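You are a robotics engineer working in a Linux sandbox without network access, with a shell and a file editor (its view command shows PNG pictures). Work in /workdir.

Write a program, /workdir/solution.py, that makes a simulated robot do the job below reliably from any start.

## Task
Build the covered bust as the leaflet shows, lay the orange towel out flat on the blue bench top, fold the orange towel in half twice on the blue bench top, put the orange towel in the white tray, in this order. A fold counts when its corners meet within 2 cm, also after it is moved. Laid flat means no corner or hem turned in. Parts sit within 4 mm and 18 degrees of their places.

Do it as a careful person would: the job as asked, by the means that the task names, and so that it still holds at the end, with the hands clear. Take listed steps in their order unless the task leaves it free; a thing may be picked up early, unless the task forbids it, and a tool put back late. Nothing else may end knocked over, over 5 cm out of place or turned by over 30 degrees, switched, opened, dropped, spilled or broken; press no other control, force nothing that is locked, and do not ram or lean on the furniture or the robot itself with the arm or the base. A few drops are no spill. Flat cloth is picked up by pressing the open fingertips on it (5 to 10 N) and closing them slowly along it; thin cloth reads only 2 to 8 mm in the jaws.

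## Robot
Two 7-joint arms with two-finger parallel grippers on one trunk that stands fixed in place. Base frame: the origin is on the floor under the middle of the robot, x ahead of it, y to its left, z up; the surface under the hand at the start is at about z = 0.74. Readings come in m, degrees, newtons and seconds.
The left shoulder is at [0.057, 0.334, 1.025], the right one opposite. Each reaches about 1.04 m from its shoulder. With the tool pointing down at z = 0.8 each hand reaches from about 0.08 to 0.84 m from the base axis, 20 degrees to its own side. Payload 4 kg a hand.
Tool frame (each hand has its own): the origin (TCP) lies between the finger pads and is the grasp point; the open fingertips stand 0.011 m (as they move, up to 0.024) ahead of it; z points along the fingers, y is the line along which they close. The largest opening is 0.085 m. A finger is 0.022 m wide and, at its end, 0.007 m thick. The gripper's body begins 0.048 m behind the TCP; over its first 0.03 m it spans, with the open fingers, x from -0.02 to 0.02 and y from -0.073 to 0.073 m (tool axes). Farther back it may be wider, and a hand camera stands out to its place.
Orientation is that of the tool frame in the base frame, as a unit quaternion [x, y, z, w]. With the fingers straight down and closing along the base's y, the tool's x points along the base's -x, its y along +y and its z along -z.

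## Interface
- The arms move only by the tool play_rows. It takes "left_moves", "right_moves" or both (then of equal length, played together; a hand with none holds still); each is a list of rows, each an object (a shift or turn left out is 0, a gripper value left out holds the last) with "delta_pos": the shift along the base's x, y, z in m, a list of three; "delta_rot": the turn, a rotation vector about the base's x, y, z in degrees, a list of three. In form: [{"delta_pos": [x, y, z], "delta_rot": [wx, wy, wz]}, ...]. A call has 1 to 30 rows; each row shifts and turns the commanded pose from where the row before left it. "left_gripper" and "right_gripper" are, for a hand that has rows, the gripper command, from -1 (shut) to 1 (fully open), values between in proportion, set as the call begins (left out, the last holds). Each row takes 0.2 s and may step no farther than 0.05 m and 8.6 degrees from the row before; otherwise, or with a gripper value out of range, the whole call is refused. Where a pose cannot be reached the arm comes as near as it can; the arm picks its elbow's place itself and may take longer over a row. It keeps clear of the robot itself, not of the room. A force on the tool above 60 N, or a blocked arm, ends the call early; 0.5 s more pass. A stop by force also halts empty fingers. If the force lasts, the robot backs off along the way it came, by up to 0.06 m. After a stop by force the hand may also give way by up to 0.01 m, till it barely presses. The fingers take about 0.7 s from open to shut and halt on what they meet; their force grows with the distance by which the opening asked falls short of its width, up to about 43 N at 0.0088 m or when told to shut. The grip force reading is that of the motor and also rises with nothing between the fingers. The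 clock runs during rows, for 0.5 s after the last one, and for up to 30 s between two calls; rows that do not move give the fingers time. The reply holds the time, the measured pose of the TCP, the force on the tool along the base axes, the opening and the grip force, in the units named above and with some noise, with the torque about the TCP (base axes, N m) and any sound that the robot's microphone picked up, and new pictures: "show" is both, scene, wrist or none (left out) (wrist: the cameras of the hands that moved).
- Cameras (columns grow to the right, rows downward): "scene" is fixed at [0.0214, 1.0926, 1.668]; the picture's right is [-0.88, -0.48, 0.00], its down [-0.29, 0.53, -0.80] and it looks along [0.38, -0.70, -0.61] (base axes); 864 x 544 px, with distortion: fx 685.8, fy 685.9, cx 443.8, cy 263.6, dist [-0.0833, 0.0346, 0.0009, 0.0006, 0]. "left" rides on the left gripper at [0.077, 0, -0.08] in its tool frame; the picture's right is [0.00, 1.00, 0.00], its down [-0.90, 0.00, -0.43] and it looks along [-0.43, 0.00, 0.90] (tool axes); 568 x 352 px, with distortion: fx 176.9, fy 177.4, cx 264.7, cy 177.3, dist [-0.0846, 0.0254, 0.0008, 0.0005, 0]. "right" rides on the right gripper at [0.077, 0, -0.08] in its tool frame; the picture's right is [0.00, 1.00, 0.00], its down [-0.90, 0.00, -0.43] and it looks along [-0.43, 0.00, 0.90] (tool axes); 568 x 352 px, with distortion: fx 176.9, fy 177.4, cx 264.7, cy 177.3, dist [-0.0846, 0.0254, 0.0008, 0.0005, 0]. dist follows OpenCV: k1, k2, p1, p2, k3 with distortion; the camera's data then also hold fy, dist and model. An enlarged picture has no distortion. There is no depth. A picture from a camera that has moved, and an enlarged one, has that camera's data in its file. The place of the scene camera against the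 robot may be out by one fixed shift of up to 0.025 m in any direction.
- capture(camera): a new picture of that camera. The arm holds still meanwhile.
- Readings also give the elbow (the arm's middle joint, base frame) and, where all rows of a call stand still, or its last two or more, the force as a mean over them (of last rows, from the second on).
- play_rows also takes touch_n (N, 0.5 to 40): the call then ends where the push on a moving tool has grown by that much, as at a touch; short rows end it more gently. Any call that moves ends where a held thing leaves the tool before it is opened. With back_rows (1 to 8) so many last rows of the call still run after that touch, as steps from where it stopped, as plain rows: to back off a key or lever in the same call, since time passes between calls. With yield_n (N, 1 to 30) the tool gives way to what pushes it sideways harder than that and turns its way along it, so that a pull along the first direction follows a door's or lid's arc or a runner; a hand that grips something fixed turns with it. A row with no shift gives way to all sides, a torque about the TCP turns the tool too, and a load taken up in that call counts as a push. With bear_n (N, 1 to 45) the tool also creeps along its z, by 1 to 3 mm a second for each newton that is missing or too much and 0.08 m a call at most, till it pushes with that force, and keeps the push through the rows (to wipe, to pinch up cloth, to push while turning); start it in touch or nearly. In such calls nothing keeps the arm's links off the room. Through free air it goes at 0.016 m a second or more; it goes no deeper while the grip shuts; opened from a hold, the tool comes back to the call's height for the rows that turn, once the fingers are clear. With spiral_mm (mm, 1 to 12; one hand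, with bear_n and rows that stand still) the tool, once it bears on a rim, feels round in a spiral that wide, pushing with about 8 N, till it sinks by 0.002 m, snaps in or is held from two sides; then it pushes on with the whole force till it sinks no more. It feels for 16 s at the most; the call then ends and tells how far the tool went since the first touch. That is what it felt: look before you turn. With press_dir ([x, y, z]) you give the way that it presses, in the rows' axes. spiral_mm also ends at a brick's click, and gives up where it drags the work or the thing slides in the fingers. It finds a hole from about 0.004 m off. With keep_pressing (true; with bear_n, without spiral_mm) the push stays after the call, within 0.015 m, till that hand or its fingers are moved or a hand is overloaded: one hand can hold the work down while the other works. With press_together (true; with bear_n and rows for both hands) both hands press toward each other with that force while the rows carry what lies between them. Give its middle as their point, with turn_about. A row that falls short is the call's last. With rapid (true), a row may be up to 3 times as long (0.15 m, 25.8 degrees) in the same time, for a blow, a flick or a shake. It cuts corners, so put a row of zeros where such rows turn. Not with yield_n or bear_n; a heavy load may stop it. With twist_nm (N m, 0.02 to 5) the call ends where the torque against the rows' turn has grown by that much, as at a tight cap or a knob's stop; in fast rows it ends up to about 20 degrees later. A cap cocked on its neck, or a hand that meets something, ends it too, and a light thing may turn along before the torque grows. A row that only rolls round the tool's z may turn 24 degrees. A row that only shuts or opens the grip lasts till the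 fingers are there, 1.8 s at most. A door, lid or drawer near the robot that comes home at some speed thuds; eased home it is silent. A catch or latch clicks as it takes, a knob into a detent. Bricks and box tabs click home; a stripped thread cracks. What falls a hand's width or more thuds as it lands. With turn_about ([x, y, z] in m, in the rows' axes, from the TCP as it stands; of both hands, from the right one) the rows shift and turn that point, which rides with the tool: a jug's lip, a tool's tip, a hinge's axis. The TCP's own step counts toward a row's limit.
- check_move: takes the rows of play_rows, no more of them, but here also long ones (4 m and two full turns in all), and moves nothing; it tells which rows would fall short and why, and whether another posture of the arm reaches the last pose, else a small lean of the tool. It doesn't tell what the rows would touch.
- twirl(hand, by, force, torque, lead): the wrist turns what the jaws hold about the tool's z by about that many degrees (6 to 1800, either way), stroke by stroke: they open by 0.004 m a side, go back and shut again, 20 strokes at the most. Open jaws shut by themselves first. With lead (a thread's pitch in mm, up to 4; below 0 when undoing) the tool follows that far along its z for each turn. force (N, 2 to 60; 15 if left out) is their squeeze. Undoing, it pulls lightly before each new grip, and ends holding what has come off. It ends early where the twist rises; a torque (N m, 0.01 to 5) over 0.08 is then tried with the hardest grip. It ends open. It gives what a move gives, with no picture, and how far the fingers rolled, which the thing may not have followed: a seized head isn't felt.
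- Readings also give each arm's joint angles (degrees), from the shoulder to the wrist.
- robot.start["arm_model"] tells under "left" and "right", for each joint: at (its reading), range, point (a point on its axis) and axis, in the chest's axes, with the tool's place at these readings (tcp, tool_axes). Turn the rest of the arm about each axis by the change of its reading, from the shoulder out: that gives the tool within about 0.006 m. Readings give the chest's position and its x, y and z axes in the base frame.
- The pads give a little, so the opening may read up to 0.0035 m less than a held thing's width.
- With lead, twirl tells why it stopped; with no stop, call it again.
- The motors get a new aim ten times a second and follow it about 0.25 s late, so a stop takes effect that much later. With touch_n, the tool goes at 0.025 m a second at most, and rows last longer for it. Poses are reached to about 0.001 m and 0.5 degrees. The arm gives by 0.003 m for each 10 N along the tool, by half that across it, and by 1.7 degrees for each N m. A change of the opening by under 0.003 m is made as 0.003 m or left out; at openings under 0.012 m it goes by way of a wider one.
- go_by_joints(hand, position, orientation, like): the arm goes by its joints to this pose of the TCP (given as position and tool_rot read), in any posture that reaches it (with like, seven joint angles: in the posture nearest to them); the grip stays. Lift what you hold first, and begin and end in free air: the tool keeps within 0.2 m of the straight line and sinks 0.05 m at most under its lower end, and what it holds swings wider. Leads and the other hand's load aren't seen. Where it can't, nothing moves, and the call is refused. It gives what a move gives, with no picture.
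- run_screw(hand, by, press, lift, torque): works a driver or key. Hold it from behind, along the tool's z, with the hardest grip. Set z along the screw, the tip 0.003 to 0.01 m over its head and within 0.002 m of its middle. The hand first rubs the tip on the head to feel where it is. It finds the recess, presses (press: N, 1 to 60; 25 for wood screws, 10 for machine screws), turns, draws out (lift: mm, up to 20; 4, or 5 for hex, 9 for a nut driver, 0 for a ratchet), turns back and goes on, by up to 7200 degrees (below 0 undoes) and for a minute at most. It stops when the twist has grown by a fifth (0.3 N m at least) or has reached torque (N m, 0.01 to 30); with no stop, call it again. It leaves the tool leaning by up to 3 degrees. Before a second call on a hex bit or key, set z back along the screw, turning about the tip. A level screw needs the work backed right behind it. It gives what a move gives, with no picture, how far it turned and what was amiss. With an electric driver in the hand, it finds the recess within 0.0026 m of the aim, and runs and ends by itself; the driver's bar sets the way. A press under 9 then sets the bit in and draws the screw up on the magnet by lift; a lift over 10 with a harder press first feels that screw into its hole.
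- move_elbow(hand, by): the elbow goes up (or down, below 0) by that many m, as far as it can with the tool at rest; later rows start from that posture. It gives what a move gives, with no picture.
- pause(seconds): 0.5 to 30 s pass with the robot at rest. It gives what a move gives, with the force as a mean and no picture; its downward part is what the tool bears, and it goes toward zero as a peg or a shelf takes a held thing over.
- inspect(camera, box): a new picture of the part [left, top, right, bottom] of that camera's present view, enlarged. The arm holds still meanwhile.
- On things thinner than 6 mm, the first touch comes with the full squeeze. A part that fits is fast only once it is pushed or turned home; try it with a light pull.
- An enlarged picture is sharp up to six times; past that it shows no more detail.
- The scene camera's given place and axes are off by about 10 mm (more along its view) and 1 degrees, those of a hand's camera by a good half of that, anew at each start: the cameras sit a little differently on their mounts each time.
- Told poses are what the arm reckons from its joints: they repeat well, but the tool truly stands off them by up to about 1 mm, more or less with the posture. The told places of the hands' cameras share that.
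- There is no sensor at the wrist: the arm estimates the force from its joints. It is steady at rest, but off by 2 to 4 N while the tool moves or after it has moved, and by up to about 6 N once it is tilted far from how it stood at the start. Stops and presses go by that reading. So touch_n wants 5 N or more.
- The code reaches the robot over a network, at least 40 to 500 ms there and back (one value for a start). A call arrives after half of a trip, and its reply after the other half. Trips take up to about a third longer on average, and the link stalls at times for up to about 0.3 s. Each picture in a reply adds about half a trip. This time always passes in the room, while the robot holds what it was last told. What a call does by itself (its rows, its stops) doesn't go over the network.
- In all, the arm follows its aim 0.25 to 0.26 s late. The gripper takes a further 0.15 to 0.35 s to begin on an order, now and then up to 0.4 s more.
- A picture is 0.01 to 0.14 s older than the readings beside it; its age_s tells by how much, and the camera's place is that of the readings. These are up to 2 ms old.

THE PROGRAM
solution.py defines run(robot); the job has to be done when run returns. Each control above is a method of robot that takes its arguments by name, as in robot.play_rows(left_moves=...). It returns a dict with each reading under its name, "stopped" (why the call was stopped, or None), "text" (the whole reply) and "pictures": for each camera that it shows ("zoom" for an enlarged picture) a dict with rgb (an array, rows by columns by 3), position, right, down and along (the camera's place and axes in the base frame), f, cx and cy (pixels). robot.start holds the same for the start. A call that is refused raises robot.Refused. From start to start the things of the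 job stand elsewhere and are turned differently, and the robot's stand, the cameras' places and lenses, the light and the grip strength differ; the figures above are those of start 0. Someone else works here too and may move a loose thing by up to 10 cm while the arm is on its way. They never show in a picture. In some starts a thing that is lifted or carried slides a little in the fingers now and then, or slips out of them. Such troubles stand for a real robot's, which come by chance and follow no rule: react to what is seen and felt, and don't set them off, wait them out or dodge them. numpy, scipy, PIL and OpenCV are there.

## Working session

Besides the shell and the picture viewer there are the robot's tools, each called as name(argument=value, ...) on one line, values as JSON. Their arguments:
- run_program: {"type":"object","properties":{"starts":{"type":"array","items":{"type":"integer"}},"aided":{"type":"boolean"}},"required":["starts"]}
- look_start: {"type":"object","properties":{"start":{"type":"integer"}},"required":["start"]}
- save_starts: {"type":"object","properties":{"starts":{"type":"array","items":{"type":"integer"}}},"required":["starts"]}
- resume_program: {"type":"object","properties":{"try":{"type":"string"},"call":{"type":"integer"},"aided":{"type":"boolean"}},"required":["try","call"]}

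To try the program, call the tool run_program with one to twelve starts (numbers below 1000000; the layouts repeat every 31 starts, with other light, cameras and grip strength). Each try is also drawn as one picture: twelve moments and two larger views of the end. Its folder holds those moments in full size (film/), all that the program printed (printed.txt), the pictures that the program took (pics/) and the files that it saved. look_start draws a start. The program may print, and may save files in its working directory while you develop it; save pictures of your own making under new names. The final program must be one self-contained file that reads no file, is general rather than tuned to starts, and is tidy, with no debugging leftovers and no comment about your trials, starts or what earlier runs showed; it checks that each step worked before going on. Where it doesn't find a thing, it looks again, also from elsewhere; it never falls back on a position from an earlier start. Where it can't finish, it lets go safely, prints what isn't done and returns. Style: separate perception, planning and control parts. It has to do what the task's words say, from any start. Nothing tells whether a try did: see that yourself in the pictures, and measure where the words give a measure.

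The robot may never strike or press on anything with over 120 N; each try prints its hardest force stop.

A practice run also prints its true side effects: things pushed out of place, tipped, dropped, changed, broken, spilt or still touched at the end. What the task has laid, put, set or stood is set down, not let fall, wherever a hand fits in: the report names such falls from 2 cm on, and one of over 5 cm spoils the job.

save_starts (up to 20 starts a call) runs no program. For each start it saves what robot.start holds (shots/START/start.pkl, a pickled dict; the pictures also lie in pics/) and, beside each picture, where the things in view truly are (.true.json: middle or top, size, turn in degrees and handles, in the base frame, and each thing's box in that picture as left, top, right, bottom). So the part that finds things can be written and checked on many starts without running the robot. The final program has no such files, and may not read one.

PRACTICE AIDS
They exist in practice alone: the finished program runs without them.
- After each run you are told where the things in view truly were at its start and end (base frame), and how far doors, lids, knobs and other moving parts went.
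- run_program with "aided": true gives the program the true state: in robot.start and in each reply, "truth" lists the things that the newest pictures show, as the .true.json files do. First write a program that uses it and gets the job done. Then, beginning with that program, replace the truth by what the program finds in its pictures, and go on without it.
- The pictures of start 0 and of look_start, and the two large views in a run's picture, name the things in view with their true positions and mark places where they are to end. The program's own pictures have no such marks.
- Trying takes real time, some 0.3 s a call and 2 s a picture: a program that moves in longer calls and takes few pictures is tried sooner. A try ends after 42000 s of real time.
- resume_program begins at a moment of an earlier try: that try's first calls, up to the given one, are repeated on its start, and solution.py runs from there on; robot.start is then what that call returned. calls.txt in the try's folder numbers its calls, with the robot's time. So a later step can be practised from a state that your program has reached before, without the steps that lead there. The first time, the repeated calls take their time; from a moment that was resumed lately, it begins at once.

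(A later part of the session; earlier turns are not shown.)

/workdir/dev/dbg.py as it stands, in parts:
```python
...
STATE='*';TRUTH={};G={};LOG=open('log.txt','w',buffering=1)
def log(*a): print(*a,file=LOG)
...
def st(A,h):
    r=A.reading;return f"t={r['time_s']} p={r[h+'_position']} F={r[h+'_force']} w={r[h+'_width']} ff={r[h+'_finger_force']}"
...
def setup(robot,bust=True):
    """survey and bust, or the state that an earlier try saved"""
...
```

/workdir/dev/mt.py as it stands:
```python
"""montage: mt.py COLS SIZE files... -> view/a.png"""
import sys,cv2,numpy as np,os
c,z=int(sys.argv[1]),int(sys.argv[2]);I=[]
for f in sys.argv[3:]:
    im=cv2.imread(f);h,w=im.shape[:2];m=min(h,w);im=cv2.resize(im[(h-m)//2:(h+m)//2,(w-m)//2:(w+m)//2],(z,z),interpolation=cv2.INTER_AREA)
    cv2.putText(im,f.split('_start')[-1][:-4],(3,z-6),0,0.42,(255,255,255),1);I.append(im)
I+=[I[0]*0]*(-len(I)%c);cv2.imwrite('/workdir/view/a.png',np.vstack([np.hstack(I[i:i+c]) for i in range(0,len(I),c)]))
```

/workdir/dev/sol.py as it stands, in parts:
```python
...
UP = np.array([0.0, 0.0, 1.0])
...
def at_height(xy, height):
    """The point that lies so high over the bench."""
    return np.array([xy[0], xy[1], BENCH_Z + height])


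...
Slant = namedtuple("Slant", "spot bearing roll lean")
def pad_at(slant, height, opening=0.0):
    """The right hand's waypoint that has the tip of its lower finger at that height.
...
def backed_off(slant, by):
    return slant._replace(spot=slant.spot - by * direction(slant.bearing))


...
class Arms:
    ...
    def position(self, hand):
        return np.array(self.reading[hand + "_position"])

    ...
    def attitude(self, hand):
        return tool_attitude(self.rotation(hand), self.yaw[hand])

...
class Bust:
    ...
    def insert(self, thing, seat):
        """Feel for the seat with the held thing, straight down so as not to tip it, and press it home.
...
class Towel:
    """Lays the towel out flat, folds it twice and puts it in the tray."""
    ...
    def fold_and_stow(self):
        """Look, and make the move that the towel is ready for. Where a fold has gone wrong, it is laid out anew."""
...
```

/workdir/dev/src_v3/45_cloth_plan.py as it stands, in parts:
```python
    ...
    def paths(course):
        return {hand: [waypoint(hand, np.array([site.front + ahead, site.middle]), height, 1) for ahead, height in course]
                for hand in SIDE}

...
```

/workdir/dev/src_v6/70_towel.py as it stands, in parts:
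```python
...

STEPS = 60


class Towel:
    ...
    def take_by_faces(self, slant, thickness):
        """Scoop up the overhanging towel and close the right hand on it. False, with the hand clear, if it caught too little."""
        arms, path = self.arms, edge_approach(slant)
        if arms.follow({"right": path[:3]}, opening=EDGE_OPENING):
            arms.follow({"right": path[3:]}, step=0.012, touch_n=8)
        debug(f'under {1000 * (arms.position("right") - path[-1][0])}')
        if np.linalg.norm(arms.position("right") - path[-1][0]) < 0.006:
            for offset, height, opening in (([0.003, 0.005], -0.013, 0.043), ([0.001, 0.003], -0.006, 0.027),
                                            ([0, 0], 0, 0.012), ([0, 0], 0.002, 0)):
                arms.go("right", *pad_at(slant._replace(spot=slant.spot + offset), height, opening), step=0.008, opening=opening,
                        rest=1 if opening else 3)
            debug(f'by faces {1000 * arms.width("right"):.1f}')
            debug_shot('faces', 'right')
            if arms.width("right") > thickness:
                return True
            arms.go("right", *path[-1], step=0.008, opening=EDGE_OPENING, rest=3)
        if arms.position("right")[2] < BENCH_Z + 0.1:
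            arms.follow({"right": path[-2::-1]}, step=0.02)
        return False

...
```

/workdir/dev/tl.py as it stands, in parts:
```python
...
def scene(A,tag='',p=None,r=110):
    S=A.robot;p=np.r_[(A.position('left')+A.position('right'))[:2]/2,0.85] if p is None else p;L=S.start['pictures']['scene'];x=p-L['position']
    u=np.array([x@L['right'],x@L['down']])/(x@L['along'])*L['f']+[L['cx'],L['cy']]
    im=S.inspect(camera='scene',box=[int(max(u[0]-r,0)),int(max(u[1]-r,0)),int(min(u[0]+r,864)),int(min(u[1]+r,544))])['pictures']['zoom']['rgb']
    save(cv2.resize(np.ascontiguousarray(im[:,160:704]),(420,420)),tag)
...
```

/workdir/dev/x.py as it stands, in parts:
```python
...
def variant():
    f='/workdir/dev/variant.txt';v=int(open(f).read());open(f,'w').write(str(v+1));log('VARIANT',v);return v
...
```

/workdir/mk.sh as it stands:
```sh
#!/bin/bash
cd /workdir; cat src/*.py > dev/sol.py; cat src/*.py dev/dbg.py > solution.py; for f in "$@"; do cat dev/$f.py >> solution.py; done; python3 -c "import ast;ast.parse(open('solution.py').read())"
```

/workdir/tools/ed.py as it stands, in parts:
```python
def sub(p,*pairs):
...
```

View /workdir/view/a.png

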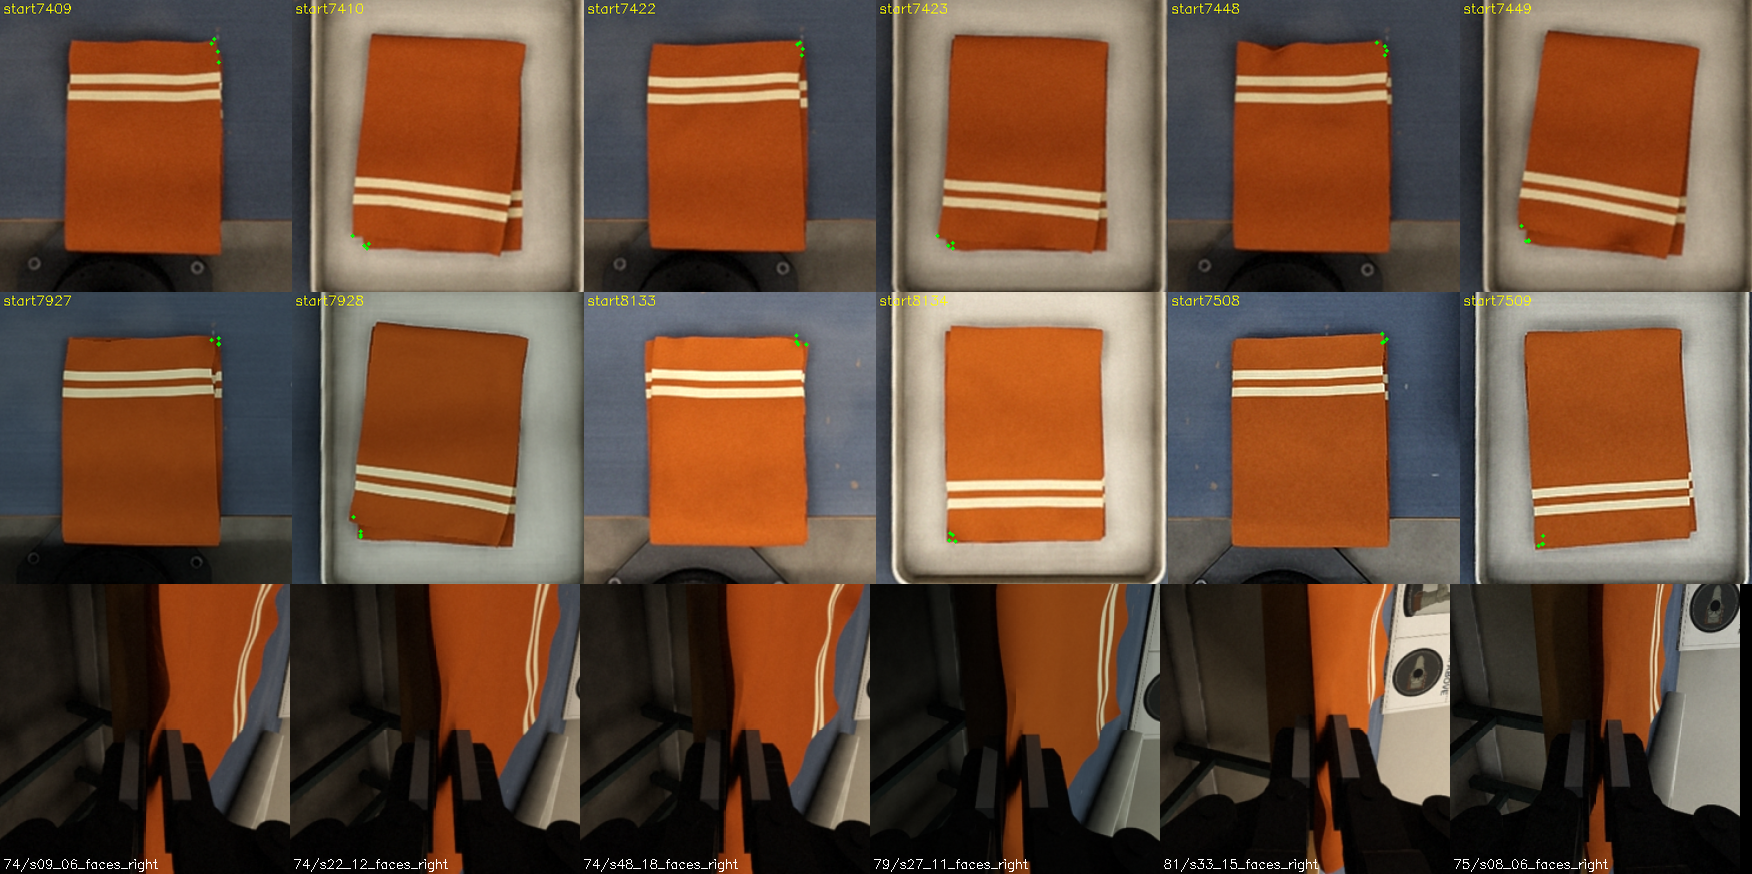

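```bash
cd /workdir; cat dev/d3.py dev/x.py; grep -n -E 'STOW|VIEW(9|22) ' runs/117_start74/log.txt | cut -c1-200; sed -n 270,290p runs/117_start74/calls.txt | cut -c1-150; cat src/40_plan.py | sed -n 1,110p
```

```text
STEPS=4;STATE='*_start1'
def run(robot):
    S,A,P=setup(robot);T=Towel(P)
    T.creases=np.eye(2);T.near=np.array([T.site.front+0.08,-0.06]);T.spread=lambda c:log('REJECTED')
    f=A.follow
    def fol(paths,**k):
        if len(paths.get('right',()))==8:
            for a,b in((0,3),(3,5),(5,6),(6,8)): ok=f({'right':paths['right'][a:b]},**k);scene(A,f'c{b}',r=75,p=A.position('right')-0.08*UP)
            return ok
        return f(paths,**k)
    A.follow=fol
    try: T.fold_and_stow();log('DONE')
    except Trouble as e: log(e)
    scene(A,'end',r=60,p=at_height(P.plan.tray,0.01))

_n=[0]
def save(im,tag):
    im=np.ascontiguousarray(im);cv2.putText(im,tag,(5,20),0,0.55,(255,255,0),1)
    _n[0]+=1;cv2.imwrite(f'x{_n[0]:02d}.png',im[...,::-1])
def tc():
    t=TRUTH['orange towel'];return f"{np.round(1000*(np.array(t['own_corners'])-[0,0,.74])).astype(int).tolist()} open {t['lies_open']} top {1000*(t['top_z']-.74):.0f}"
def scene(A,tag='',p=None,r=45,h='left'):
    S=A.robot;p=A.position(h)+A.rotation(h).apply([0,0,0.02]) if p is None else p;L=S.start['pictures']['scene'];x=p-L['position']
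    u=np.array([x@L['right'],x@L['down']])/(x@L['along'])*L['f']+[L['cx'],L['cy']]
    im=S.inspect(camera='scene',box=[int(max(u[0]-r,0)),int(max(u[1]-r,0)),int(min(u[0]+r,864)),int(min(u[1]+r,544))])['pictures']['zoom']['rgb']
    save(cv2.resize(np.ascontiguousarray(im[:,160:704]),(330,330),interpolation=cv2.INTER_AREA),tag);log(f'#{S.n} {tag} {tc()} w {A.width("left")*1000:.1f} {A.width("right")*1000:.1f}')
def wrist(A,h,tag,r=0.04):
    v=A.look(h,A.position(h)+A.rotation(h).apply([0,0,0.02]),r);save(cv2.resize(v.rgb[:,108:460],(330,330)),tag);log(f'#{A.robot.n} {tag} {tc()} w {A.width("left")*1000:.1f} {A.width("right")*1000:.1f}')
def lr(spots):
    s=sorted(spots,key=lambda p:-p[1]);return dict(zip(SIDE,s))
def drag(A,spots,shifts,force=5,rows=8):
    w={h:hand_over(h,spots[h],0,SIDE[h]*90) for h in spots}
    A.follow({h:[leaned_to_reach(h,*raised(w[h],0.1)),raised(w[h],0.03)] for h in w},opening=0.012)
    A.follow({h:[raised(w[h],0.006)] for h in w},step=0.012)
    A.grip(spots,0.012,rest=4,bear_n=force,press_dir=[0,0,-1])
    A.reading=A.robot.play_rows(**{h+'_moves':[{'delta_pos':[*(np.array(shifts[h])/rows).tolist(),0]}]*rows for h in spots},bear_n=force,press_dir=[0,0,-1])
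    log('dragged',[(1000*(A.position(h)-w[h][0]),A.force(h)) for h in w])
    A.follow({h:[raised(A.waypoint(h),0.05)] for h in w},step=0.02)
def corners(T):
    c=T.see();q,_=c.quadrilateral();o=q[np.argsort(q[:,0])];return c,lr(o[:2]),lr(o[2:])
def variant():
    f='/workdir/dev/variant.txt';v=int(open(f).read());open(f,'w').write(str(v+1));log('VARIANT',v);return v
def gather(A,ws,opening,force=7,steps=4):
    A.follow({h:[leaned_to_reach(h,*raised(w,0.12)),raised(w,0.04)] for h,w in ws.items()},opening=opening)
    A.follow({h:[raised(w,0.008)] for h,w in ws.items()},step=0.014)
    A.grip(ws,opening,rest=5,bear_n=force,press_dir=[0,0,-1])
    for s in range(1,steps+1): A.grip(ws,opening*(1-s/steps),rest=2,bear_n=force,press_dir=[0,0,-1])
def release(A,hs,out,opening=0.024):
    o=np.r_[out,0]
    A.follow({h:[(A.position(h)+o*opening/2,None)] for h in hs},step=0.008,opening=opening,rest=2)
    A.follow({h:[(A.position(h)+o*0.03+z*UP,None) for z in(0,0.05)] for h in hs},step=0.008)
def fold1(A,T):
    c,N,F=corners(T)
    M={h:(N[h]+F[h])/2 for h in SIDE};u=unit(M['left']-M['right']);span=np.linalg.norm(M['left']-M['right'])-0.034
    ws={h:hand_over(h,M[h]-SIDE[h]*0.017*u,0,heading(u)-90+SIDE[h]*90) for h in SIDE}
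    gather(A,ws,0.05)
    A.follow({h:[raised(ws[h],0.16)] for h in SIDE},step=0.02)
    f,m=T.site
    def play(*c,**k): return A.follow({h:[hand_over(h,np.array([f+a,m+SIDE[h]*span/2]),z,SIDE[h]*90) for a,z in c] for h in SIDE},**k)
    play((-0.045,0.16),(-0.045,0.05),step=0.02,rest=2);scene(A,'edge',r=100)
    play((0.02,0.025),(0.13,0.02),(0.16,0.008),step=0.015)
    release(A,SIDE,[1,0])
    T.near=np.array([f+0.12,m]);T.see();log(f'#{A.robot.n} FOLD1',tc())
def fold2(A,T,force=8,op=0.05):
    c,N,F=corners(T);f,m=T.site
    mid=(sum(N.values())+sum(F.values()))/4;u=unit(N['left']+F['left']-N['right']-F['right']);v=turned(u,-90)
    span=0.11;sg={'left':-1,'right':1};ws={}
    for h,s in sg.items():
        spot=mid+s*v*span/2
        ws[h]=fingertips_at(spot,unwound(h,at_height(spot,0),np.r_[heading(v)+180,v*(32 if s<0 else 0)]))
    swing=-90-heading(v)
    def turnp(sh,z,x): return {h:fingertips_at(x+turned(sg[h]*v*span/2,sh*swing),np.r_[ws[h][1][0]+sh*swing,(1-sh)*turned(ws[h][1][1:],sh*swing)+sh*np.array([0,-SIDE[h]*(24 if sg[h]<0 else 6)])],z) for h in SIDE}
    P_=[turnp(0,0.22,mid),turnp(.5,0.22,mid),turnp(1,0.22,mid)]
    gather(A,ws,op,force);wrist(A,'left','pinched2',0.06);wrist(A,'right','pinched2',0.06)
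    log(A.follow({h:[p[h] for p in P_] for h in SIDE},step=0.02,turn=6))
    def play(*c,**k): return A.follow({h:[turnp(1,z,np.array([f+a,m]))[h] for a,z in c] for h in SIDE},**k)
    scene(A,'up2',r=90,p=A.position('right')-0.1*UP)
    log(play((-0.045,0.22),(-0.045,0.06),step=0.02,rest=2));scene(A,'edge2',r=90,p=A.position('right')-0.1*UP)
    log(play((0.02,0.03),(0.19,0.025),(0.22,0.012),step=0.015));wrist(A,'right','end2',0.09)
    release(A,SIDE,[1,0],0.03);T.near=np.array([f+0.13,m]);T.see();log(f'#{A.robot.n} FOLD2',tc())
def tipoff(o): return np.interp(o,[0,0.02,0.04,0.06,0.085],[0.0238,0.0232,0.0215,0.018,0.011])
def stow(A,T,v):
    c,N,F=corners(T);f,m=T.site;h='right';tray=T.place.plan.tray
    e,near=(F['left']+F['right'])/2,(N['left']+N['right'])/2;inw=unit(near-e)
    o,leans,force=[(0.072,(4,4,5,7,10,12,12),7),(0.05,(6,7,9,13,16,16),7),(0.08,(3,3,3,3,3,3,3),10)][v];d=o-0.006
    yaw=heading(inw)%360-270;n=len(leans)-1
    def pose(k,z=0.004):
        op=o*(1-k/n);att=np.r_[yaw,leans[k]*inw];R=tool_rotation(att);y=R.apply([0,1,0]);y*=np.sign(y[:2]@inw)
        return at_height(e+d*inw,z)-y*op/2-R.apply(UP)*tipoff(op),att
    A.follow({h:[raised(pose(0),0.12),raised(pose(0),0.04)]},opening=o);A.follow({h:[raised(pose(0),0.006)]},step=0.014)
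    pr=dict(bear_n=force,press_dir=[0,0,-1]);A.grip([h],o,rest=5,**pr);log('z',1000*(A.position(h)-pose(0)[0]),A.reading['right_torque'])
    for k in range(1,n+1):
        dp=pose(k)[0]-pose(k-1)[0];dr=(tool_rotation(pose(k)[1])*tool_rotation(pose(k-1)[1]).inv()).as_rotvec(degrees=True)
        A.reading=A.robot.play_rows(right_moves=[{'delta_pos':[dp[0],dp[1],0],'delta_rot':dr.tolist()},{'delta_pos':[0,0,0]}],right_gripper=gripper_command(o*(1-k/n)),**pr)
        if k in(n//2,n): wrist(A,h,f'k{k}',0.09);log('z',1000*(A.position(h)-pose(k)[0]),A.reading['right_torque'])
    A.follow({h:[hand_over(h,e+a*inw,z,yaw) for a,z in((d+0.005,0.05),(d+0.03,0.11),(0.15,0.2))]},step=0.02);scene(A,'up3',r=90,p=A.position(h)-0.1*UP)
    def play(*c,**k): return A.follow({h:[hand_over(h,np.array([a,tray[1]+0.003]),z,-90) for a,z in c]},**k)
    L=0.1875-d;t=tray[0];play((f-0.04,0.2),(f-0.04,L-0.02),step=0.02,turn=6,rest=2);scene(A,'hang',r=90,p=A.position(h)-0.08*UP)
    play((f+0.04,0.08),(t+0.0,0.055),(t+0.095-d,0.015),step=0.012);wrist(A,h,'end3',0.09)
    A.follow({h:[(A.position(h)+[0.03,0,0],None)]},step=0.008,opening=0.06,rest=2);A.follow({h:[raised(A.waypoint(h),0.06)]},step=0.01)
    T.near=tray[:2];T.see();log(f'#{A.robot.n} STOW',tc(),TRUTH['white tray']['centre'])
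def stow2(A,T,v,crease=None):
    c,N,F=corners(T);log('STANDING',tc());f,m=T.site;h='right';tray=T.place.plan.tray
    e,near=(F['left']+F['right'])/2,(N['left']+N['right'])/2;inw=unit(near-e);yaw=heading(inw)%360-270
    log('edge',1000*e,1000*crease)
    w=hand_over(h,crease,0,yaw)
    A.follow({h:[raised(w,0.12),raised(w,0.06)]},opening=0.06);wrist(A,h,'above',0.1);A.follow({h:[raised(w,0.006)]},step=0.014)
    for o in(0.04,0.02,0): A.grip([h],o,rest=2)
    wrist(A,h,'regrasp',0.09);t=tray[0]
    if v==0:
        A.follow({h:[hand_over(h,crease+a*inw,z,yaw) for a,z in((0.005,0.05),(0.04,0.12),(0.12,0.2))]},step=0.02);scene(A,'up3',r=90,p=A.position(h)-0.1*UP)
        def play(*c,**k): return A.follow({h:[hand_over(h,np.array([a,tray[1]+0.003]),z,-90) for a,z in c]},**k)
        play((f-0.04,0.2),(f-0.04,0.12),step=0.02,turn=6,rest=2)
        play((f+0.04,0.07),(t+0.0,0.05),(t+0.075,0.015),step=0.012);out=[1,0]
    else:
        end=np.array([t,tray[1]-0.078]);L=np.linalg.norm(end-crease);way=unit(end-crease);th0=wrap(heading(-inw)-heading(way));P=[]
        for s in np.linspace(0,L,15)[1:]:
            p=crease+way*s;th=2*np.degrees(np.arctan(np.tan(np.radians(th0/2))*np.exp(-s/0.11)))
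            z=np.interp(p[1]-tray[1],[-0.078,0,0.06,0.15,0.2],[0.016,0.035,0.05,0.05,0.02])
            P.append(hand_over(h,p,z,heading(way)+th-90))
        A.follow({h:P[:8]},step=0.015);scene(A,'rim',r=90,p=A.position(h)-0.03*UP);A.follow({h:P[8:]},step=0.015);out=[0,-1]
    wrist(A,h,'end3',0.09);o=np.r_[out,0]
    A.follow({h:[(A.position(h)+o*0.008,None)]},step=0.008,opening=0.02,rest=2);A.follow({h:[(A.position(h)+o*0.012+0.03*UP,None),(A.position(h)+o*0.012+0.07*UP,None)]},step=0.01)
    T.near=tray[:2];T.see();log(f'#{A.robot.n} STOW',tc(),TRUTH['white tray']['centre'])
99:#276 t497 VIEW9 [[469, -123, 1], [452, -130, 1], [473, -126, 3], [462, -129, 3]] open 0.26 top 21 SPREAD 21 area 0.25 whole True misfit 4 sides [189.  140.1 189.1 132.2]
102:#278 t500 STOW | w 85.2 F [-0.8, -0.3, -1.2] j7 91
157:#501 t978 VIEW22 [[464, -130, 3], [459, -129, 1], [470, -127, 8], [468, -125, 2]] open 0.26 top 14 SPREAD 13 area 0.25 whole True misfit 4 sides [183.  139.9 187.  136.2]
160:#503 t981 STOW | w 85.2 F [1.0, 0.0, -0.4] j7 91
277:#976 t1948 STOW | w 85.2 F [-0.7, 0.2, -0.3] j7 91
270 485.5 s inspect
271 487.9 s play_rows
272 489.3 s play_rows
273 491.8 s play_rows
274 492.9 s play_rows
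275 497.0 s play_rows
276 497.1 s inspect
277 499.9 s play_rows
278 499.9 s inspect
279 501.2 s play_rows
280 503.8 s go_by_joints
281 509.1 s go_by_joints
282 514.0 s play_rows
283 516.9 s play_rows
284 518.0 s play_rows
285 519.0 s play_rows
286 520.5 s play_rows
287 521.8 s play_rows
288 521.9 s inspect
289 526.6 s play_rows
290 531.2 s play_rows
# ======================================================================================
# Planning: reach, clearance, viewpoints and routes
# ======================================================================================
# A waypoint is (position, attitude). Obstacles are upright columns, rows of [x, y, radius, top].

SHOULDER = {"left": np.array([0.058, 0.334, 1.025]), "right": np.array([0.058, -0.334, 1.025])}
UPPER_ARM, FOREARM, WRIST_TO_TOOL = 0.421, 0.314, 0.3095
FINGERTIP = 0.022
MAST = np.array([-0.08, 0.0])  # it stands on the trunk, between the arms


def raised(waypoint, by):
    return waypoint[0] + by * UP, waypoint[1]


def shifted(waypoint, by):
    return waypoint[0] + np.r_[by, 0], waypoint[1]


def drawn_back(waypoint, by):
    return waypoint[0] - by * tool_rotation(waypoint[1]).apply(UP), waypoint[1]


def upright_over(hand, waypoint):
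    return leaned_to_reach(hand, waypoint[0] + 0.12 * UP, waypoint[1] * [1, 0, 0])


def unwound(hand, position, attitude):
    """The same attitude, with its yaw taken from the one turn that the wrist can roll through."""
    middle = heading(position - SHOULDER[hand]) + SIDE[hand] * 170
    return np.r_[middle + wrap(attitude[0] - middle), attitude[1:]]


def shoulder_to_wrist(hand, position, attitude):
    return position - tool_rotation(attitude).apply(UP) * WRIST_TO_TOOL - SHOULDER[hand]


def reachable(hand, position, attitude):
    """Whether the waypoint suits the arm's length and the wrist's bend and roll, with the elbow up."""
    along, wrist = tool_rotation(attitude).apply(UP), shoulder_to_wrist(hand, position, attitude)
    span, outward = np.linalg.norm(wrist), unit(wrist)
    if not 0.27 < span < 0.728:
        return False
    ahead = (span ** 2 + FOREARM ** 2 - UPPER_ARM ** 2) / (2 * span * FOREARM)
    forearm = ahead * outward - np.sqrt(1 - ahead ** 2) * unit(UP - outward[2] * outward)
    roll = SIDE[hand] * (attitude[0] - heading(position - SHOULDER[hand]))
    return forearm @ along > -0.36 and 15 < roll < 310


def leaned_to_reach(hand, position, attitude):
    """The waypoint, with the fingers leaned away from the shoulder as far as the arm's length asks."""
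    outward = np.r_[0, unit((position - SHOULDER[hand])[:2])]
    leans = [attitude + lean * outward for lean in range(0, 60, 3)]
    return position, next((lean for lean in leans if reachable(hand, position, lean)), attitude)


def hand_balls(opening):
    """The hand, as balls [x, y, z, radius] in the tool frame."""
    half = opening / 2
    side = np.array([[0, half + 0.002, 0.008, 0.012], [0, half + 0.005, -0.015, 0.012],
                     [0, half + 0.018, -0.035, 0.018], *([x, 0.052 + 0.1 * opening, -0.061, 0.018] for x in (-0.009, 0.009)),
                     [0.082, 0.008, -0.09, 0.026], [0.055, 0.02, -0.165, 0.03]])
    trunk = [[0, 0, -0.085, 0.04], [0, 0, -0.13, 0.045], [0, 0, -0.18, 0.048], [0, 0, -0.24, 0.05], [0, 0, -0.31, 0.055]]
    return np.vstack([side, side * [1, -1, 1, 1], trunk])


def columns_of(thing, pose, level=0.0):
    """Columns that enclose a thing."""
    balls = thing.solid.balls
    centres = placed(balls[:, :3], pose, level)
    if thing is HEAD:
        return np.c_[centres[:, :2], balls[:, 3], centres[:, 2] + balls[:, 3]]
    if thing is NECK:
        return np.c_[placed([[-0.002, 0, 0], [0.014, 0, 0]], pose)[:, :2], [0.02, 0.019], BENCH_Z + level + np.array([0.048, 0.064])]
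    body = [*pose[:2], np.linalg.norm(balls[:, :2], axis=1).max() + 0.002, centres[:, 2].max()]
    return np.array([body, [*pose[:2], 0.014 if thing is COVER else 0.004, body[3] + 0.022]])


def clearance(waypoint, balls, columns):
    """The least gap between the obstacles and these balls of the tool frame."""
    centres = waypoint[0] + tool_rotation(waypoint[1]).apply(balls[:, :3])
    beside = np.linalg.norm(centres[:, None, :2] - columns[:, :2], axis=2) - columns[:, 2]
    above = centres[:, None, 2] - columns[:, 3]
    return (np.hypot(np.maximum(beside, 0), np.maximum(above, 0)) - balls[:, 3:]).min(initial=1.0)


def route(hand, start, goal, balls, columns):
    """Waypoints up, across and down to the goal, at the least height that clears the obstacles."""
    shares = np.linspace(0, 1, 2 + int(np.linalg.norm((goal[0] - start[0])[:2]) / 0.02 + abs(goal[1] - start[1])[0] / 15))
    needed = min(0.015, *(clearance(end, balls, columns) - 0.002 for end in (start, goal)))
    lowest = max(start[0][2], goal[0][2])
    for height in np.arange(lowest, max(1.15, lowest + 0.01), 0.015):
        path = [leaned_to_reach(hand, np.r_[(start[0] + share * (goal[0] - start[0]))[:2], height],
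                                start[1] + share * (goal[1] - start[1])) for share in shares]
        if min(clearance(waypoint, balls, columns) for waypoint in path) >= needed:
            break
    return [path[0], path[len(path) // 2], path[-1], goal]


def between(start, end, count=8):
    return list(zip(np.linspace(start[0], end[0], count), np.linspace(start[1], end[1], count)))


def workable(paths, columns, opening, gap=0.004):
    """Whether the paths {hand: waypoints} are within reach and clear of the obstacles."""
    return all(all(reachable(hand, *waypoint) for waypoint in path)
               and all(clearance(waypoint, hand_balls(opening), columns) > gap
                       for leg in zip(path, path[1:]) for waypoint in between(*leg, 4))
               for hand, path in paths.items())
```

```bash
cd /workdir; cat > dev/d4.py <<'E'

STEPS=2;STATE='117_start74'
def run(robot):
    S,A,P=setup(robot);T=Towel(P)
    T.creases=np.array([[0,1.],[-1,0]]);T.near=np.array([T.site.front+0.07,-0.06]);T.spread=lambda c:log('REJECTED')
    f=A.follow
    def fol(paths,**k):
        if len(paths.get('right',()))==8:
            scene(A,'p0',r=75,p=A.position('right')+[0.05,0,-0.02]);log(st(A,'right'),A.attitude('right'))
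            for a in range(8):
                ok=f({'right':paths['right'][a:a+1]},**k);scene(A,f'c{a}',r=75,p=A.position('right')-0.08*UP);log(ok,1000*paths['right'][a][0],paths['right'][a][1],1000*A.position('right'),A.attitude('right'))
            return ok
        return f(paths,**k)
    A.follow=fol
    try: T.fold_and_stow();log('DONE')
    except Trouble as e: log(e)
    scene(A,'end',r=60,p=at_height(P.plan.tray,0.01))
E
./mk.sh x d4; sed -n 496,504p runs/117_start74/calls.txt
```

```text
496 969.0 s play_rows
497 970.4 s play_rows
498 973.0 s play_rows
499 974.0 s play_rows
500 978.1 s play_rows
501 978.2 s inspect
502 981.0 s play_rows
503 981.0 s inspect
504 982.2 s play_rows
```

resume_program(try="117_start74", call=501, aided=true)

```text
start 74: the program ran to its end; ended at 1066 s after 50 calls; force stops 0; side effects: none; picture: runs/118_start74/film.png
truly, at the start (base frame, m): walnut plinth middle [0.419, 0.492, 0.761], turned -64.0 degrees; grey bust neck middle [0.528, 0.168, 0.772], turned 89.0 degrees; grey bust head middle [0.481, 0.315, 0.773], turned -29.0 degrees; clear dust cover middle [0.592, 0.48, 0.825], turned -163.0 degrees; orange towel middle [0.557, -0.023, 0.758], its own corners [[0.512, 0.022, 0.741], [0.629, 0.066, 0.753], [0.609, -0.052, 0.789], [0.476, -0.15, 0.741]], 32% lying open; blue bench top top [0.67, 0.0, 0.74], turned -90.0 degrees; white tray top [0.51, -0.37, 0.744], turned -90.0 degrees; bust stand middle [0.615, 0.29, 0.757], turned -90.0 degrees
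truly, at the end (base frame, m): walnut plinth middle [0.614, 0.268, 0.781], turned -91.0 degrees; grey bust neck middle [0.614, 0.273, 0.814], turned -90.0 degrees; grey bust head middle [0.614, 0.298, 0.863], turned -92.0 degrees; clear dust cover middle [0.614, 0.288, 0.839], turned -165.0 degrees; orange towel middle [0.505, -0.355, 0.747], its own corners [[0.422, -0.284, 0.747], [0.426, -0.284, 0.745], [0.43, -0.274, 0.753], [0.425, -0.28, 0.746]], 27% lying open; blue bench top top [0.67, 0.0, 0.74], turned -90.0 degrees; white tray top [0.51, -0.37, 0.744], turned -90.0 degrees; white tray middle [0.51, -0.37, 0.755], turned -90.0 degrees; bust stand middle [0.615, 0.29, 0.757], turned -90.0 degrees
```

```bash
cd /workdir; cut -c1-220 runs/118_start74/log.txt; python3 dev/mt.py 5 330 runs/118_start74/x*.png
```

```text
state /workdir/runs/117_start74/state.pkl
#6 t983 site (np.float64(0.3085), np.float64(-0.02999999999999975)) | w 85.2 F [-1.8, -0.2, -2.8] j7 -59
#8 t987 tray [ 507.5 -372.5    0. ] [0.51, -0.37, 0.755] | w 85.2 F [0.9, 1.5, -0.9] j7 91
#10 t990 VIEW1 [[464, -130, 3], [459, -129, 1], [470, -127, 8], [468, -125, 2]] open 0.26 top 14 SPREAD 13 area 0.25 whole True misfit 4 sides [181.9 139.2 187.8 138. ]
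#10 t990 QUARTERED | w 85.2 F [-1.1, -0.1, -0.6] j7 91
#12 t993 tray [ 507.5 -372.5    0. ] [0.51, -0.37, 0.755] | w 85.2 F [-0.7, -0.1, -1.6] j7 91
#12 t993 STOW | w 85.2 F [-0.7, -0.1, -1.6] j7 91
#17 t1010 under [-0.2  0.4  0.9] | w 85.2 F [-1.8, 1.5, -2.5] j7 91
#21 t1015 by faces 6.8 | w 85.2 F [-1.8, 1.4, -2.4] j7 91
#23 p0 [[464, -130, 3], [459, -129, 1], [463, -130, 8], [468, -125, 2]] open 0.26 top 12 w 85.2 6.8
t=1014.6 p=[0.2772, -0.0637, 0.7534] F=[-1.8, -0.5, -0.1] w=0.0068 ff=12.0 [-89.7  60.9   0.1]
#25 c0 [[452, -131, 3], [447, -130, 1], [451, -131, 8], [456, -125, 2]] open 0.23 top 66 w 85.2 6.5
True [286.  -63.5 813.7] [-90.  55.   0.] [286.1 -63.1 813.7] [-90.1  54.5  -0. ]
#27 c1 [[390, -133, 3], [385, -132, 1], [393, -134, 6], [396, -128, 2]] open 0.13 top 153 w 85.2 6.0
True [317.4 -63.5 901.6] [-90.  25.   0.] [318.1 -63.7 901.9] [-90.2  25.7  -0.2]
#29 c2 [[288, -125, 41], [271, -108, 50], [305, -136, 49], [294, -123, 44]] open 0.06 top 232 w 85.2 4.4
True [307.5 -63.5 978.8] [-90.   0.   0.] [306.9 -64.2 979.1] [-90.   -0.4   0.1]
#32 c3 [[271, -312, 40], [287, -332, 48], [248, -293, 51], [261, -309, 43]] open 0.06 top 231 w 85.2 4.1
True [ 258.5 -372.5  978.8] [-270.    0.    0.] [ 257.7 -370.9  978.7] [-269.8   -0.2   -0.1]
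#34 c4 [[276, -311, -90], [291, -329, -82], [258, -292, -79], [267, -308, -87]] open 0.06 top 101 w 85.2 4.1
True [ 264.7 -372.5  848.8] [-270.   -3.    0.] [ 264.3 -371.7  848.7] [-270.3   -2.5    0.1]
#36 c5 [[293, -309, -15], [300, -310, -16], [291, -298, -7], [295, -304, -13]] open 0.21 top 86 w 85.2 4.1
True [ 427.5 -372.5  833.8] [-270.    0.    0.] [ 427.7 -374.   833.8] [-269.9   -0.1   -0.1]
#38 c6 [[384, -308, 7], [387, -308, 5], [383, -300, 14], [385, -303, 7]] open 0.24 top 46 w 85.2 4.1
True [ 537.5 -372.5  793.8] [-270.    0.    0.] [ 536.6 -372.2  793.7] [-269.8   -0.2    0.1]
#40 c7 [[417, -285, 7], [421, -286, 5], [417, -278, 14], [419, -281, 7]] open 0.24 top 38 w 85.2 4.4
True [ 567.5 -372.5  774.8] [-270.    0.    0.] [ 567.7 -373.   777. ] [-270.    -0.2    0. ]
#47 t1062 VIEW2 [[422, -284, 7], [426, -284, 5], [430, -274, 13], [425, -280, 6]] open 0.27 top 17 SPREAD 14 area 0.25 whole True misfit 4 sides [186.6 142.7 183.2 134. ]
#47 t1062 QUARTERED | w 85.2 F [-2.2, -0.4, -1.5] j7 91
#49 t1066 VIEW3 [[422, -284, 7], [426, -284, 5], [430, -274, 13], [425, -280, 6]] open 0.27 top 17 SPREAD 14 area 0.27 whole True misfit 9 sides [185.7 152.4 186.  139.9]
#49 t1066 corner height 5 | w 85.2 F [-1.0, -0.4, -1.0] j7 91
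DONE
#50 end [[422, -284, 7], [426, -284, 5], [430, -274, 13], [425, -280, 6]] open 0.27 top 17 w 85.2 84.8
```

View /workdir/view/a.png

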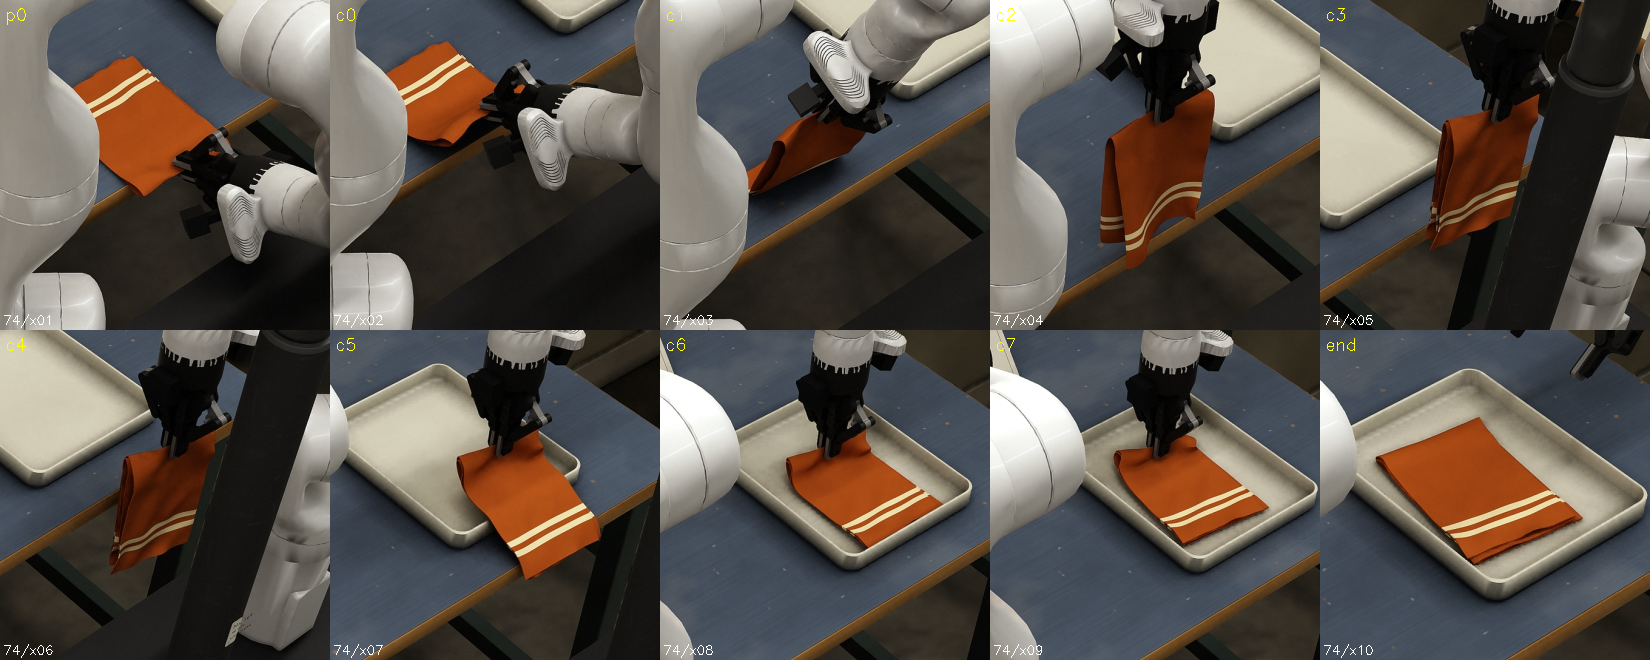

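```bash
cd /workdir; python3 - <<'E'
import sys;sys.path.insert(0,'tools')
from ed import sub
sub('src/70_towel.py',
("""            for offset, height, opening in (([0.003, 0.005], -0.013, 0.043), ([0.001, 0.003], -0.006, 0.027),
                                            ([0, 0], 0, 0.012), ([0, 0], 0.002, 0)):
""","""            for offset, height, opening in CLOSING:
"""),
("STEPS = 60\n","STEPS = 60\nCLOSING = (([0.003, 0.005], -0.013, 0.043), ([0.001, 0.003], -0.006, 0.027), ([0, 0], 0, 0.012), ([0, 0], 0.002, 0))\n"))
E
cat > dev/d4.py <<'E'

STEPS=2;STATE='117_start*'
def run(robot):
    global CLOSING,stowing
    S,A,P=setup(robot);T=Towel(P);v=variant()
    lift,endh,lean=[(0,0.011,0),(1,0.011,0),(0,0.02,0),(1,0.02,0),(1,0.012,-22),(0,0.012,-22)][v%6]
    if lift: CLOSING=(([0.003, 0.005], -0.010, 0.043), ([0.001, 0.003], 0.002, 0.027), ([0, 0], 0.011, 0.012), ([0, 0], 0.014, 0))
    old=stowing
    def stowing(packet,tray,site):
        start,path=old(packet,tray,site);end=Slant(tray[:2], tray[2], -270, 0)
        path[-2]=pad_at(backed_off(end,-0.03)._replace(lean=lean*0.7),0.03);path[-1]=pad_at(backed_off(end,-0.06)._replace(lean=lean),endh)
        return start,path
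    T.creases=np.array([[0,1.],[-1,0]]);T.near=np.array([T.site.front+0.07,-0.06]);T.spread=lambda c:log('REJECTED')
    f=A.follow
    def fol(paths,**k):
        if len(paths.get('right',()))==8:
            scene(A,'p0',r=50,p=A.position('right')+[0.05,0,-0.02]);log(st(A,'right'),A.attitude('right'))
            ok=f(paths,**k);scene(A,f'c',r=50,p=A.position('right')-0.04*UP);log(ok,st(A,'right'));return ok
        return f(paths,**k)
    A.follow=fol
    try: T.fold_and_stow();log('DONE')
    except Trouble as e: log(e)
    scene(A,'end',r=50,p=at_height(P.plan.tray,0.01))
E
echo 0 > dev/variant.txt; ./mk.sh x d4
```

```text
(no output)
```

resume_program(try="117_start74", call=501, aided=true)

```text
start 74: the program ran to its end; ended at 1128 s after 154 calls; force stops 0; side effects: none; picture: runs/119_start74/film.png
truly, at the start (base frame, m): walnut plinth middle [0.419, 0.492, 0.761], turned -64.0 degrees; grey bust neck middle [0.528, 0.168, 0.772], turned 89.0 degrees; grey bust head middle [0.481, 0.315, 0.773], turned -29.0 degrees; clear dust cover middle [0.592, 0.48, 0.825], turned -163.0 degrees; orange towel middle [0.557, -0.023, 0.758], its own corners [[0.512, 0.022, 0.741], [0.629, 0.066, 0.753], [0.609, -0.052, 0.789], [0.476, -0.15, 0.741]], 32% lying open; blue bench top top [0.67, 0.0, 0.74], turned -90.0 degrees; white tray top [0.51, -0.37, 0.744], turned -90.0 degrees; bust stand middle [0.615, 0.29, 0.757], turned -90.0 degrees
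truly, at the end (base frame, m): walnut plinth middle [0.614, 0.268, 0.781], turned -91.0 degrees; grey bust neck middle [0.614, 0.273, 0.814], turned -90.0 degrees; grey bust head middle [0.614, 0.298, 0.863], turned -92.0 degrees; clear dust cover middle [0.614, 0.288, 0.839], turned -165.0 degrees; orange towel middle [0.508, -0.381, 0.748], its own corners [[0.42, -0.319, 0.747], [0.422, -0.32, 0.745], [0.42, -0.311, 0.753], [0.418, -0.317, 0.747]], 27% lying open; blue bench top top [0.67, 0.0, 0.74], turned -90.0 degrees; white tray top [0.51, -0.37, 0.744], turned -90.0 degrees; white tray middle [0.51, -0.37, 0.755], turned -90.0 degrees; bust stand middle [0.615, 0.29, 0.757], turned -90.0 degrees
```

resume_program(try="117_start74", call=501, aided=true)

```text
start 74: the program ran to its end; ended at 1124 s after 154 calls; force stops 0; side effects: none; picture: runs/120_start74/film.png
truly, at the start (base frame, m): walnut plinth middle [0.419, 0.492, 0.761], turned -64.0 degrees; grey bust neck middle [0.528, 0.168, 0.772], turned 89.0 degrees; grey bust head middle [0.481, 0.315, 0.773], turned -29.0 degrees; clear dust cover middle [0.592, 0.48, 0.825], turned -163.0 degrees; orange towel middle [0.557, -0.023, 0.758], its own corners [[0.512, 0.022, 0.741], [0.629, 0.066, 0.753], [0.609, -0.052, 0.789], [0.476, -0.15, 0.741]], 32% lying open; blue bench top top [0.67, 0.0, 0.74], turned -90.0 degrees; white tray top [0.51, -0.37, 0.744], turned -90.0 degrees; bust stand middle [0.615, 0.29, 0.757], turned -90.0 degrees
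truly, at the end (base frame, m): walnut plinth middle [0.614, 0.268, 0.781], turned -91.0 degrees; grey bust neck middle [0.614, 0.273, 0.814], turned -90.0 degrees; grey bust head middle [0.614, 0.298, 0.863], turned -92.0 degrees; clear dust cover middle [0.614, 0.288, 0.839], turned -165.0 degrees; orange towel middle [0.508, -0.377, 0.748], its own corners [[0.422, -0.311, 0.747], [0.424, -0.311, 0.745], [0.42, -0.307, 0.753], [0.419, -0.312, 0.747]], 26% lying open; blue bench top top [0.67, 0.0, 0.74], turned -90.0 degrees; white tray top [0.51, -0.37, 0.744], turned -90.0 degrees; white tray middle [0.51, -0.37, 0.755], turned -90.0 degrees; bust stand middle [0.615, 0.29, 0.757], turned -90.0 degrees
```

resume_program(try="117_start74", call=501, aided=true)

```text
start 74: the program ran to its end; ended at 1124 s after 154 calls; force stops 0; side effects: none; picture: runs/121_start74/film.png
truly, at the start (base frame, m): walnut plinth middle [0.419, 0.492, 0.761], turned -64.0 degrees; grey bust neck middle [0.528, 0.168, 0.772], turned 89.0 degrees; grey bust head middle [0.481, 0.315, 0.773], turned -29.0 degrees; clear dust cover middle [0.592, 0.48, 0.825], turned -163.0 degrees; orange towel middle [0.557, -0.023, 0.758], its own corners [[0.512, 0.022, 0.741], [0.629, 0.066, 0.753], [0.609, -0.052, 0.789], [0.476, -0.15, 0.741]], 32% lying open; blue bench top top [0.67, 0.0, 0.74], turned -90.0 degrees; white tray top [0.51, -0.37, 0.744], turned -90.0 degrees; bust stand middle [0.615, 0.29, 0.757], turned -90.0 degrees
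truly, at the end (base frame, m): walnut plinth middle [0.614, 0.268, 0.781], turned -91.0 degrees; grey bust neck middle [0.614, 0.273, 0.814], turned -90.0 degrees; grey bust head middle [0.614, 0.298, 0.863], turned -92.0 degrees; clear dust cover middle [0.614, 0.288, 0.839], turned -165.0 degrees; orange towel middle [0.508, -0.38, 0.748], its own corners [[0.421, -0.316, 0.746], [0.424, -0.318, 0.745], [0.416, -0.312, 0.752], [0.417, -0.317, 0.747]], 26% lying open; blue bench top top [0.67, 0.0, 0.74], turned -90.0 degrees; white tray top [0.51, -0.37, 0.744], turned -90.0 degrees; white tray middle [0.51, -0.37, 0.755], turned -90.0 degrees; bust stand middle [0.615, 0.29, 0.757], turned -90.0 degrees
```

resume_program(try="117_start74", call=501, aided=true)

```text
start 74: the program ran to its end; ended at 1126 s after 154 calls; force stops 0; side effects: none; picture: runs/122_start74/film.png
truly, at the start (base frame, m): walnut plinth middle [0.419, 0.492, 0.761], turned -64.0 degrees; grey bust neck middle [0.528, 0.168, 0.772], turned 89.0 degrees; grey bust head middle [0.481, 0.315, 0.773], turned -29.0 degrees; clear dust cover middle [0.592, 0.48, 0.825], turned -163.0 degrees; orange towel middle [0.557, -0.023, 0.758], its own corners [[0.512, 0.022, 0.741], [0.629, 0.066, 0.753], [0.609, -0.052, 0.789], [0.476, -0.15, 0.741]], 32% lying open; blue bench top top [0.67, 0.0, 0.74], turned -90.0 degrees; white tray top [0.51, -0.37, 0.744], turned -90.0 degrees; bust stand middle [0.615, 0.29, 0.757], turned -90.0 degrees
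truly, at the end (base frame, m): walnut plinth middle [0.614, 0.268, 0.781], turned -91.0 degrees; grey bust neck middle [0.614, 0.273, 0.814], turned -90.0 degrees; grey bust head middle [0.614, 0.298, 0.863], turned -92.0 degrees; clear dust cover middle [0.614, 0.288, 0.839], turned -165.0 degrees; orange towel middle [0.506, -0.374, 0.748], its own corners [[0.423, -0.308, 0.747], [0.426, -0.309, 0.745], [0.418, -0.299, 0.751], [0.42, -0.303, 0.745]], 26% lying open; blue bench top top [0.67, 0.0, 0.74], turned -90.0 degrees; white tray top [0.51, -0.37, 0.744], turned -90.0 degrees; white tray middle [0.51, -0.37, 0.755], turned -90.0 degrees; bust stand middle [0.615, 0.29, 0.757], turned -90.0 degrees
```

resume_program(try="117_start74", call=501, aided=true)

```text
start 74: the program ran to its end; ended at 1127 s after 154 calls; force stops 0; side effects: none; picture: runs/123_start74/film.png
truly, at the start (base frame, m): walnut plinth middle [0.419, 0.492, 0.761], turned -64.0 degrees; grey bust neck middle [0.528, 0.168, 0.772], turned 89.0 degrees; grey bust head middle [0.481, 0.315, 0.773], turned -29.0 degrees; clear dust cover middle [0.592, 0.48, 0.825], turned -163.0 degrees; orange towel middle [0.557, -0.023, 0.758], its own corners [[0.512, 0.022, 0.741], [0.629, 0.066, 0.753], [0.609, -0.052, 0.789], [0.476, -0.15, 0.741]], 32% lying open; blue bench top top [0.67, 0.0, 0.74], turned -90.0 degrees; white tray top [0.51, -0.37, 0.744], turned -90.0 degrees; bust stand middle [0.615, 0.29, 0.757], turned -90.0 degrees
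truly, at the end (base frame, m): walnut plinth middle [0.614, 0.268, 0.781], turned -91.0 degrees; grey bust neck middle [0.614, 0.273, 0.814], turned -90.0 degrees; grey bust head middle [0.614, 0.298, 0.863], turned -92.0 degrees; clear dust cover middle [0.614, 0.288, 0.839], turned -165.0 degrees; orange towel middle [0.499, -0.374, 0.748], its own corners [[0.414, -0.307, 0.747], [0.416, -0.307, 0.745], [0.411, -0.303, 0.753], [0.411, -0.308, 0.747]], 26% lying open; blue bench top top [0.67, 0.0, 0.74], turned -90.0 degrees; white tray top [0.51, -0.37, 0.744], turned -90.0 degrees; white tray middle [0.51, -0.37, 0.755], turned -90.0 degrees; bust stand middle [0.615, 0.29, 0.757], turned -90.0 degrees
```

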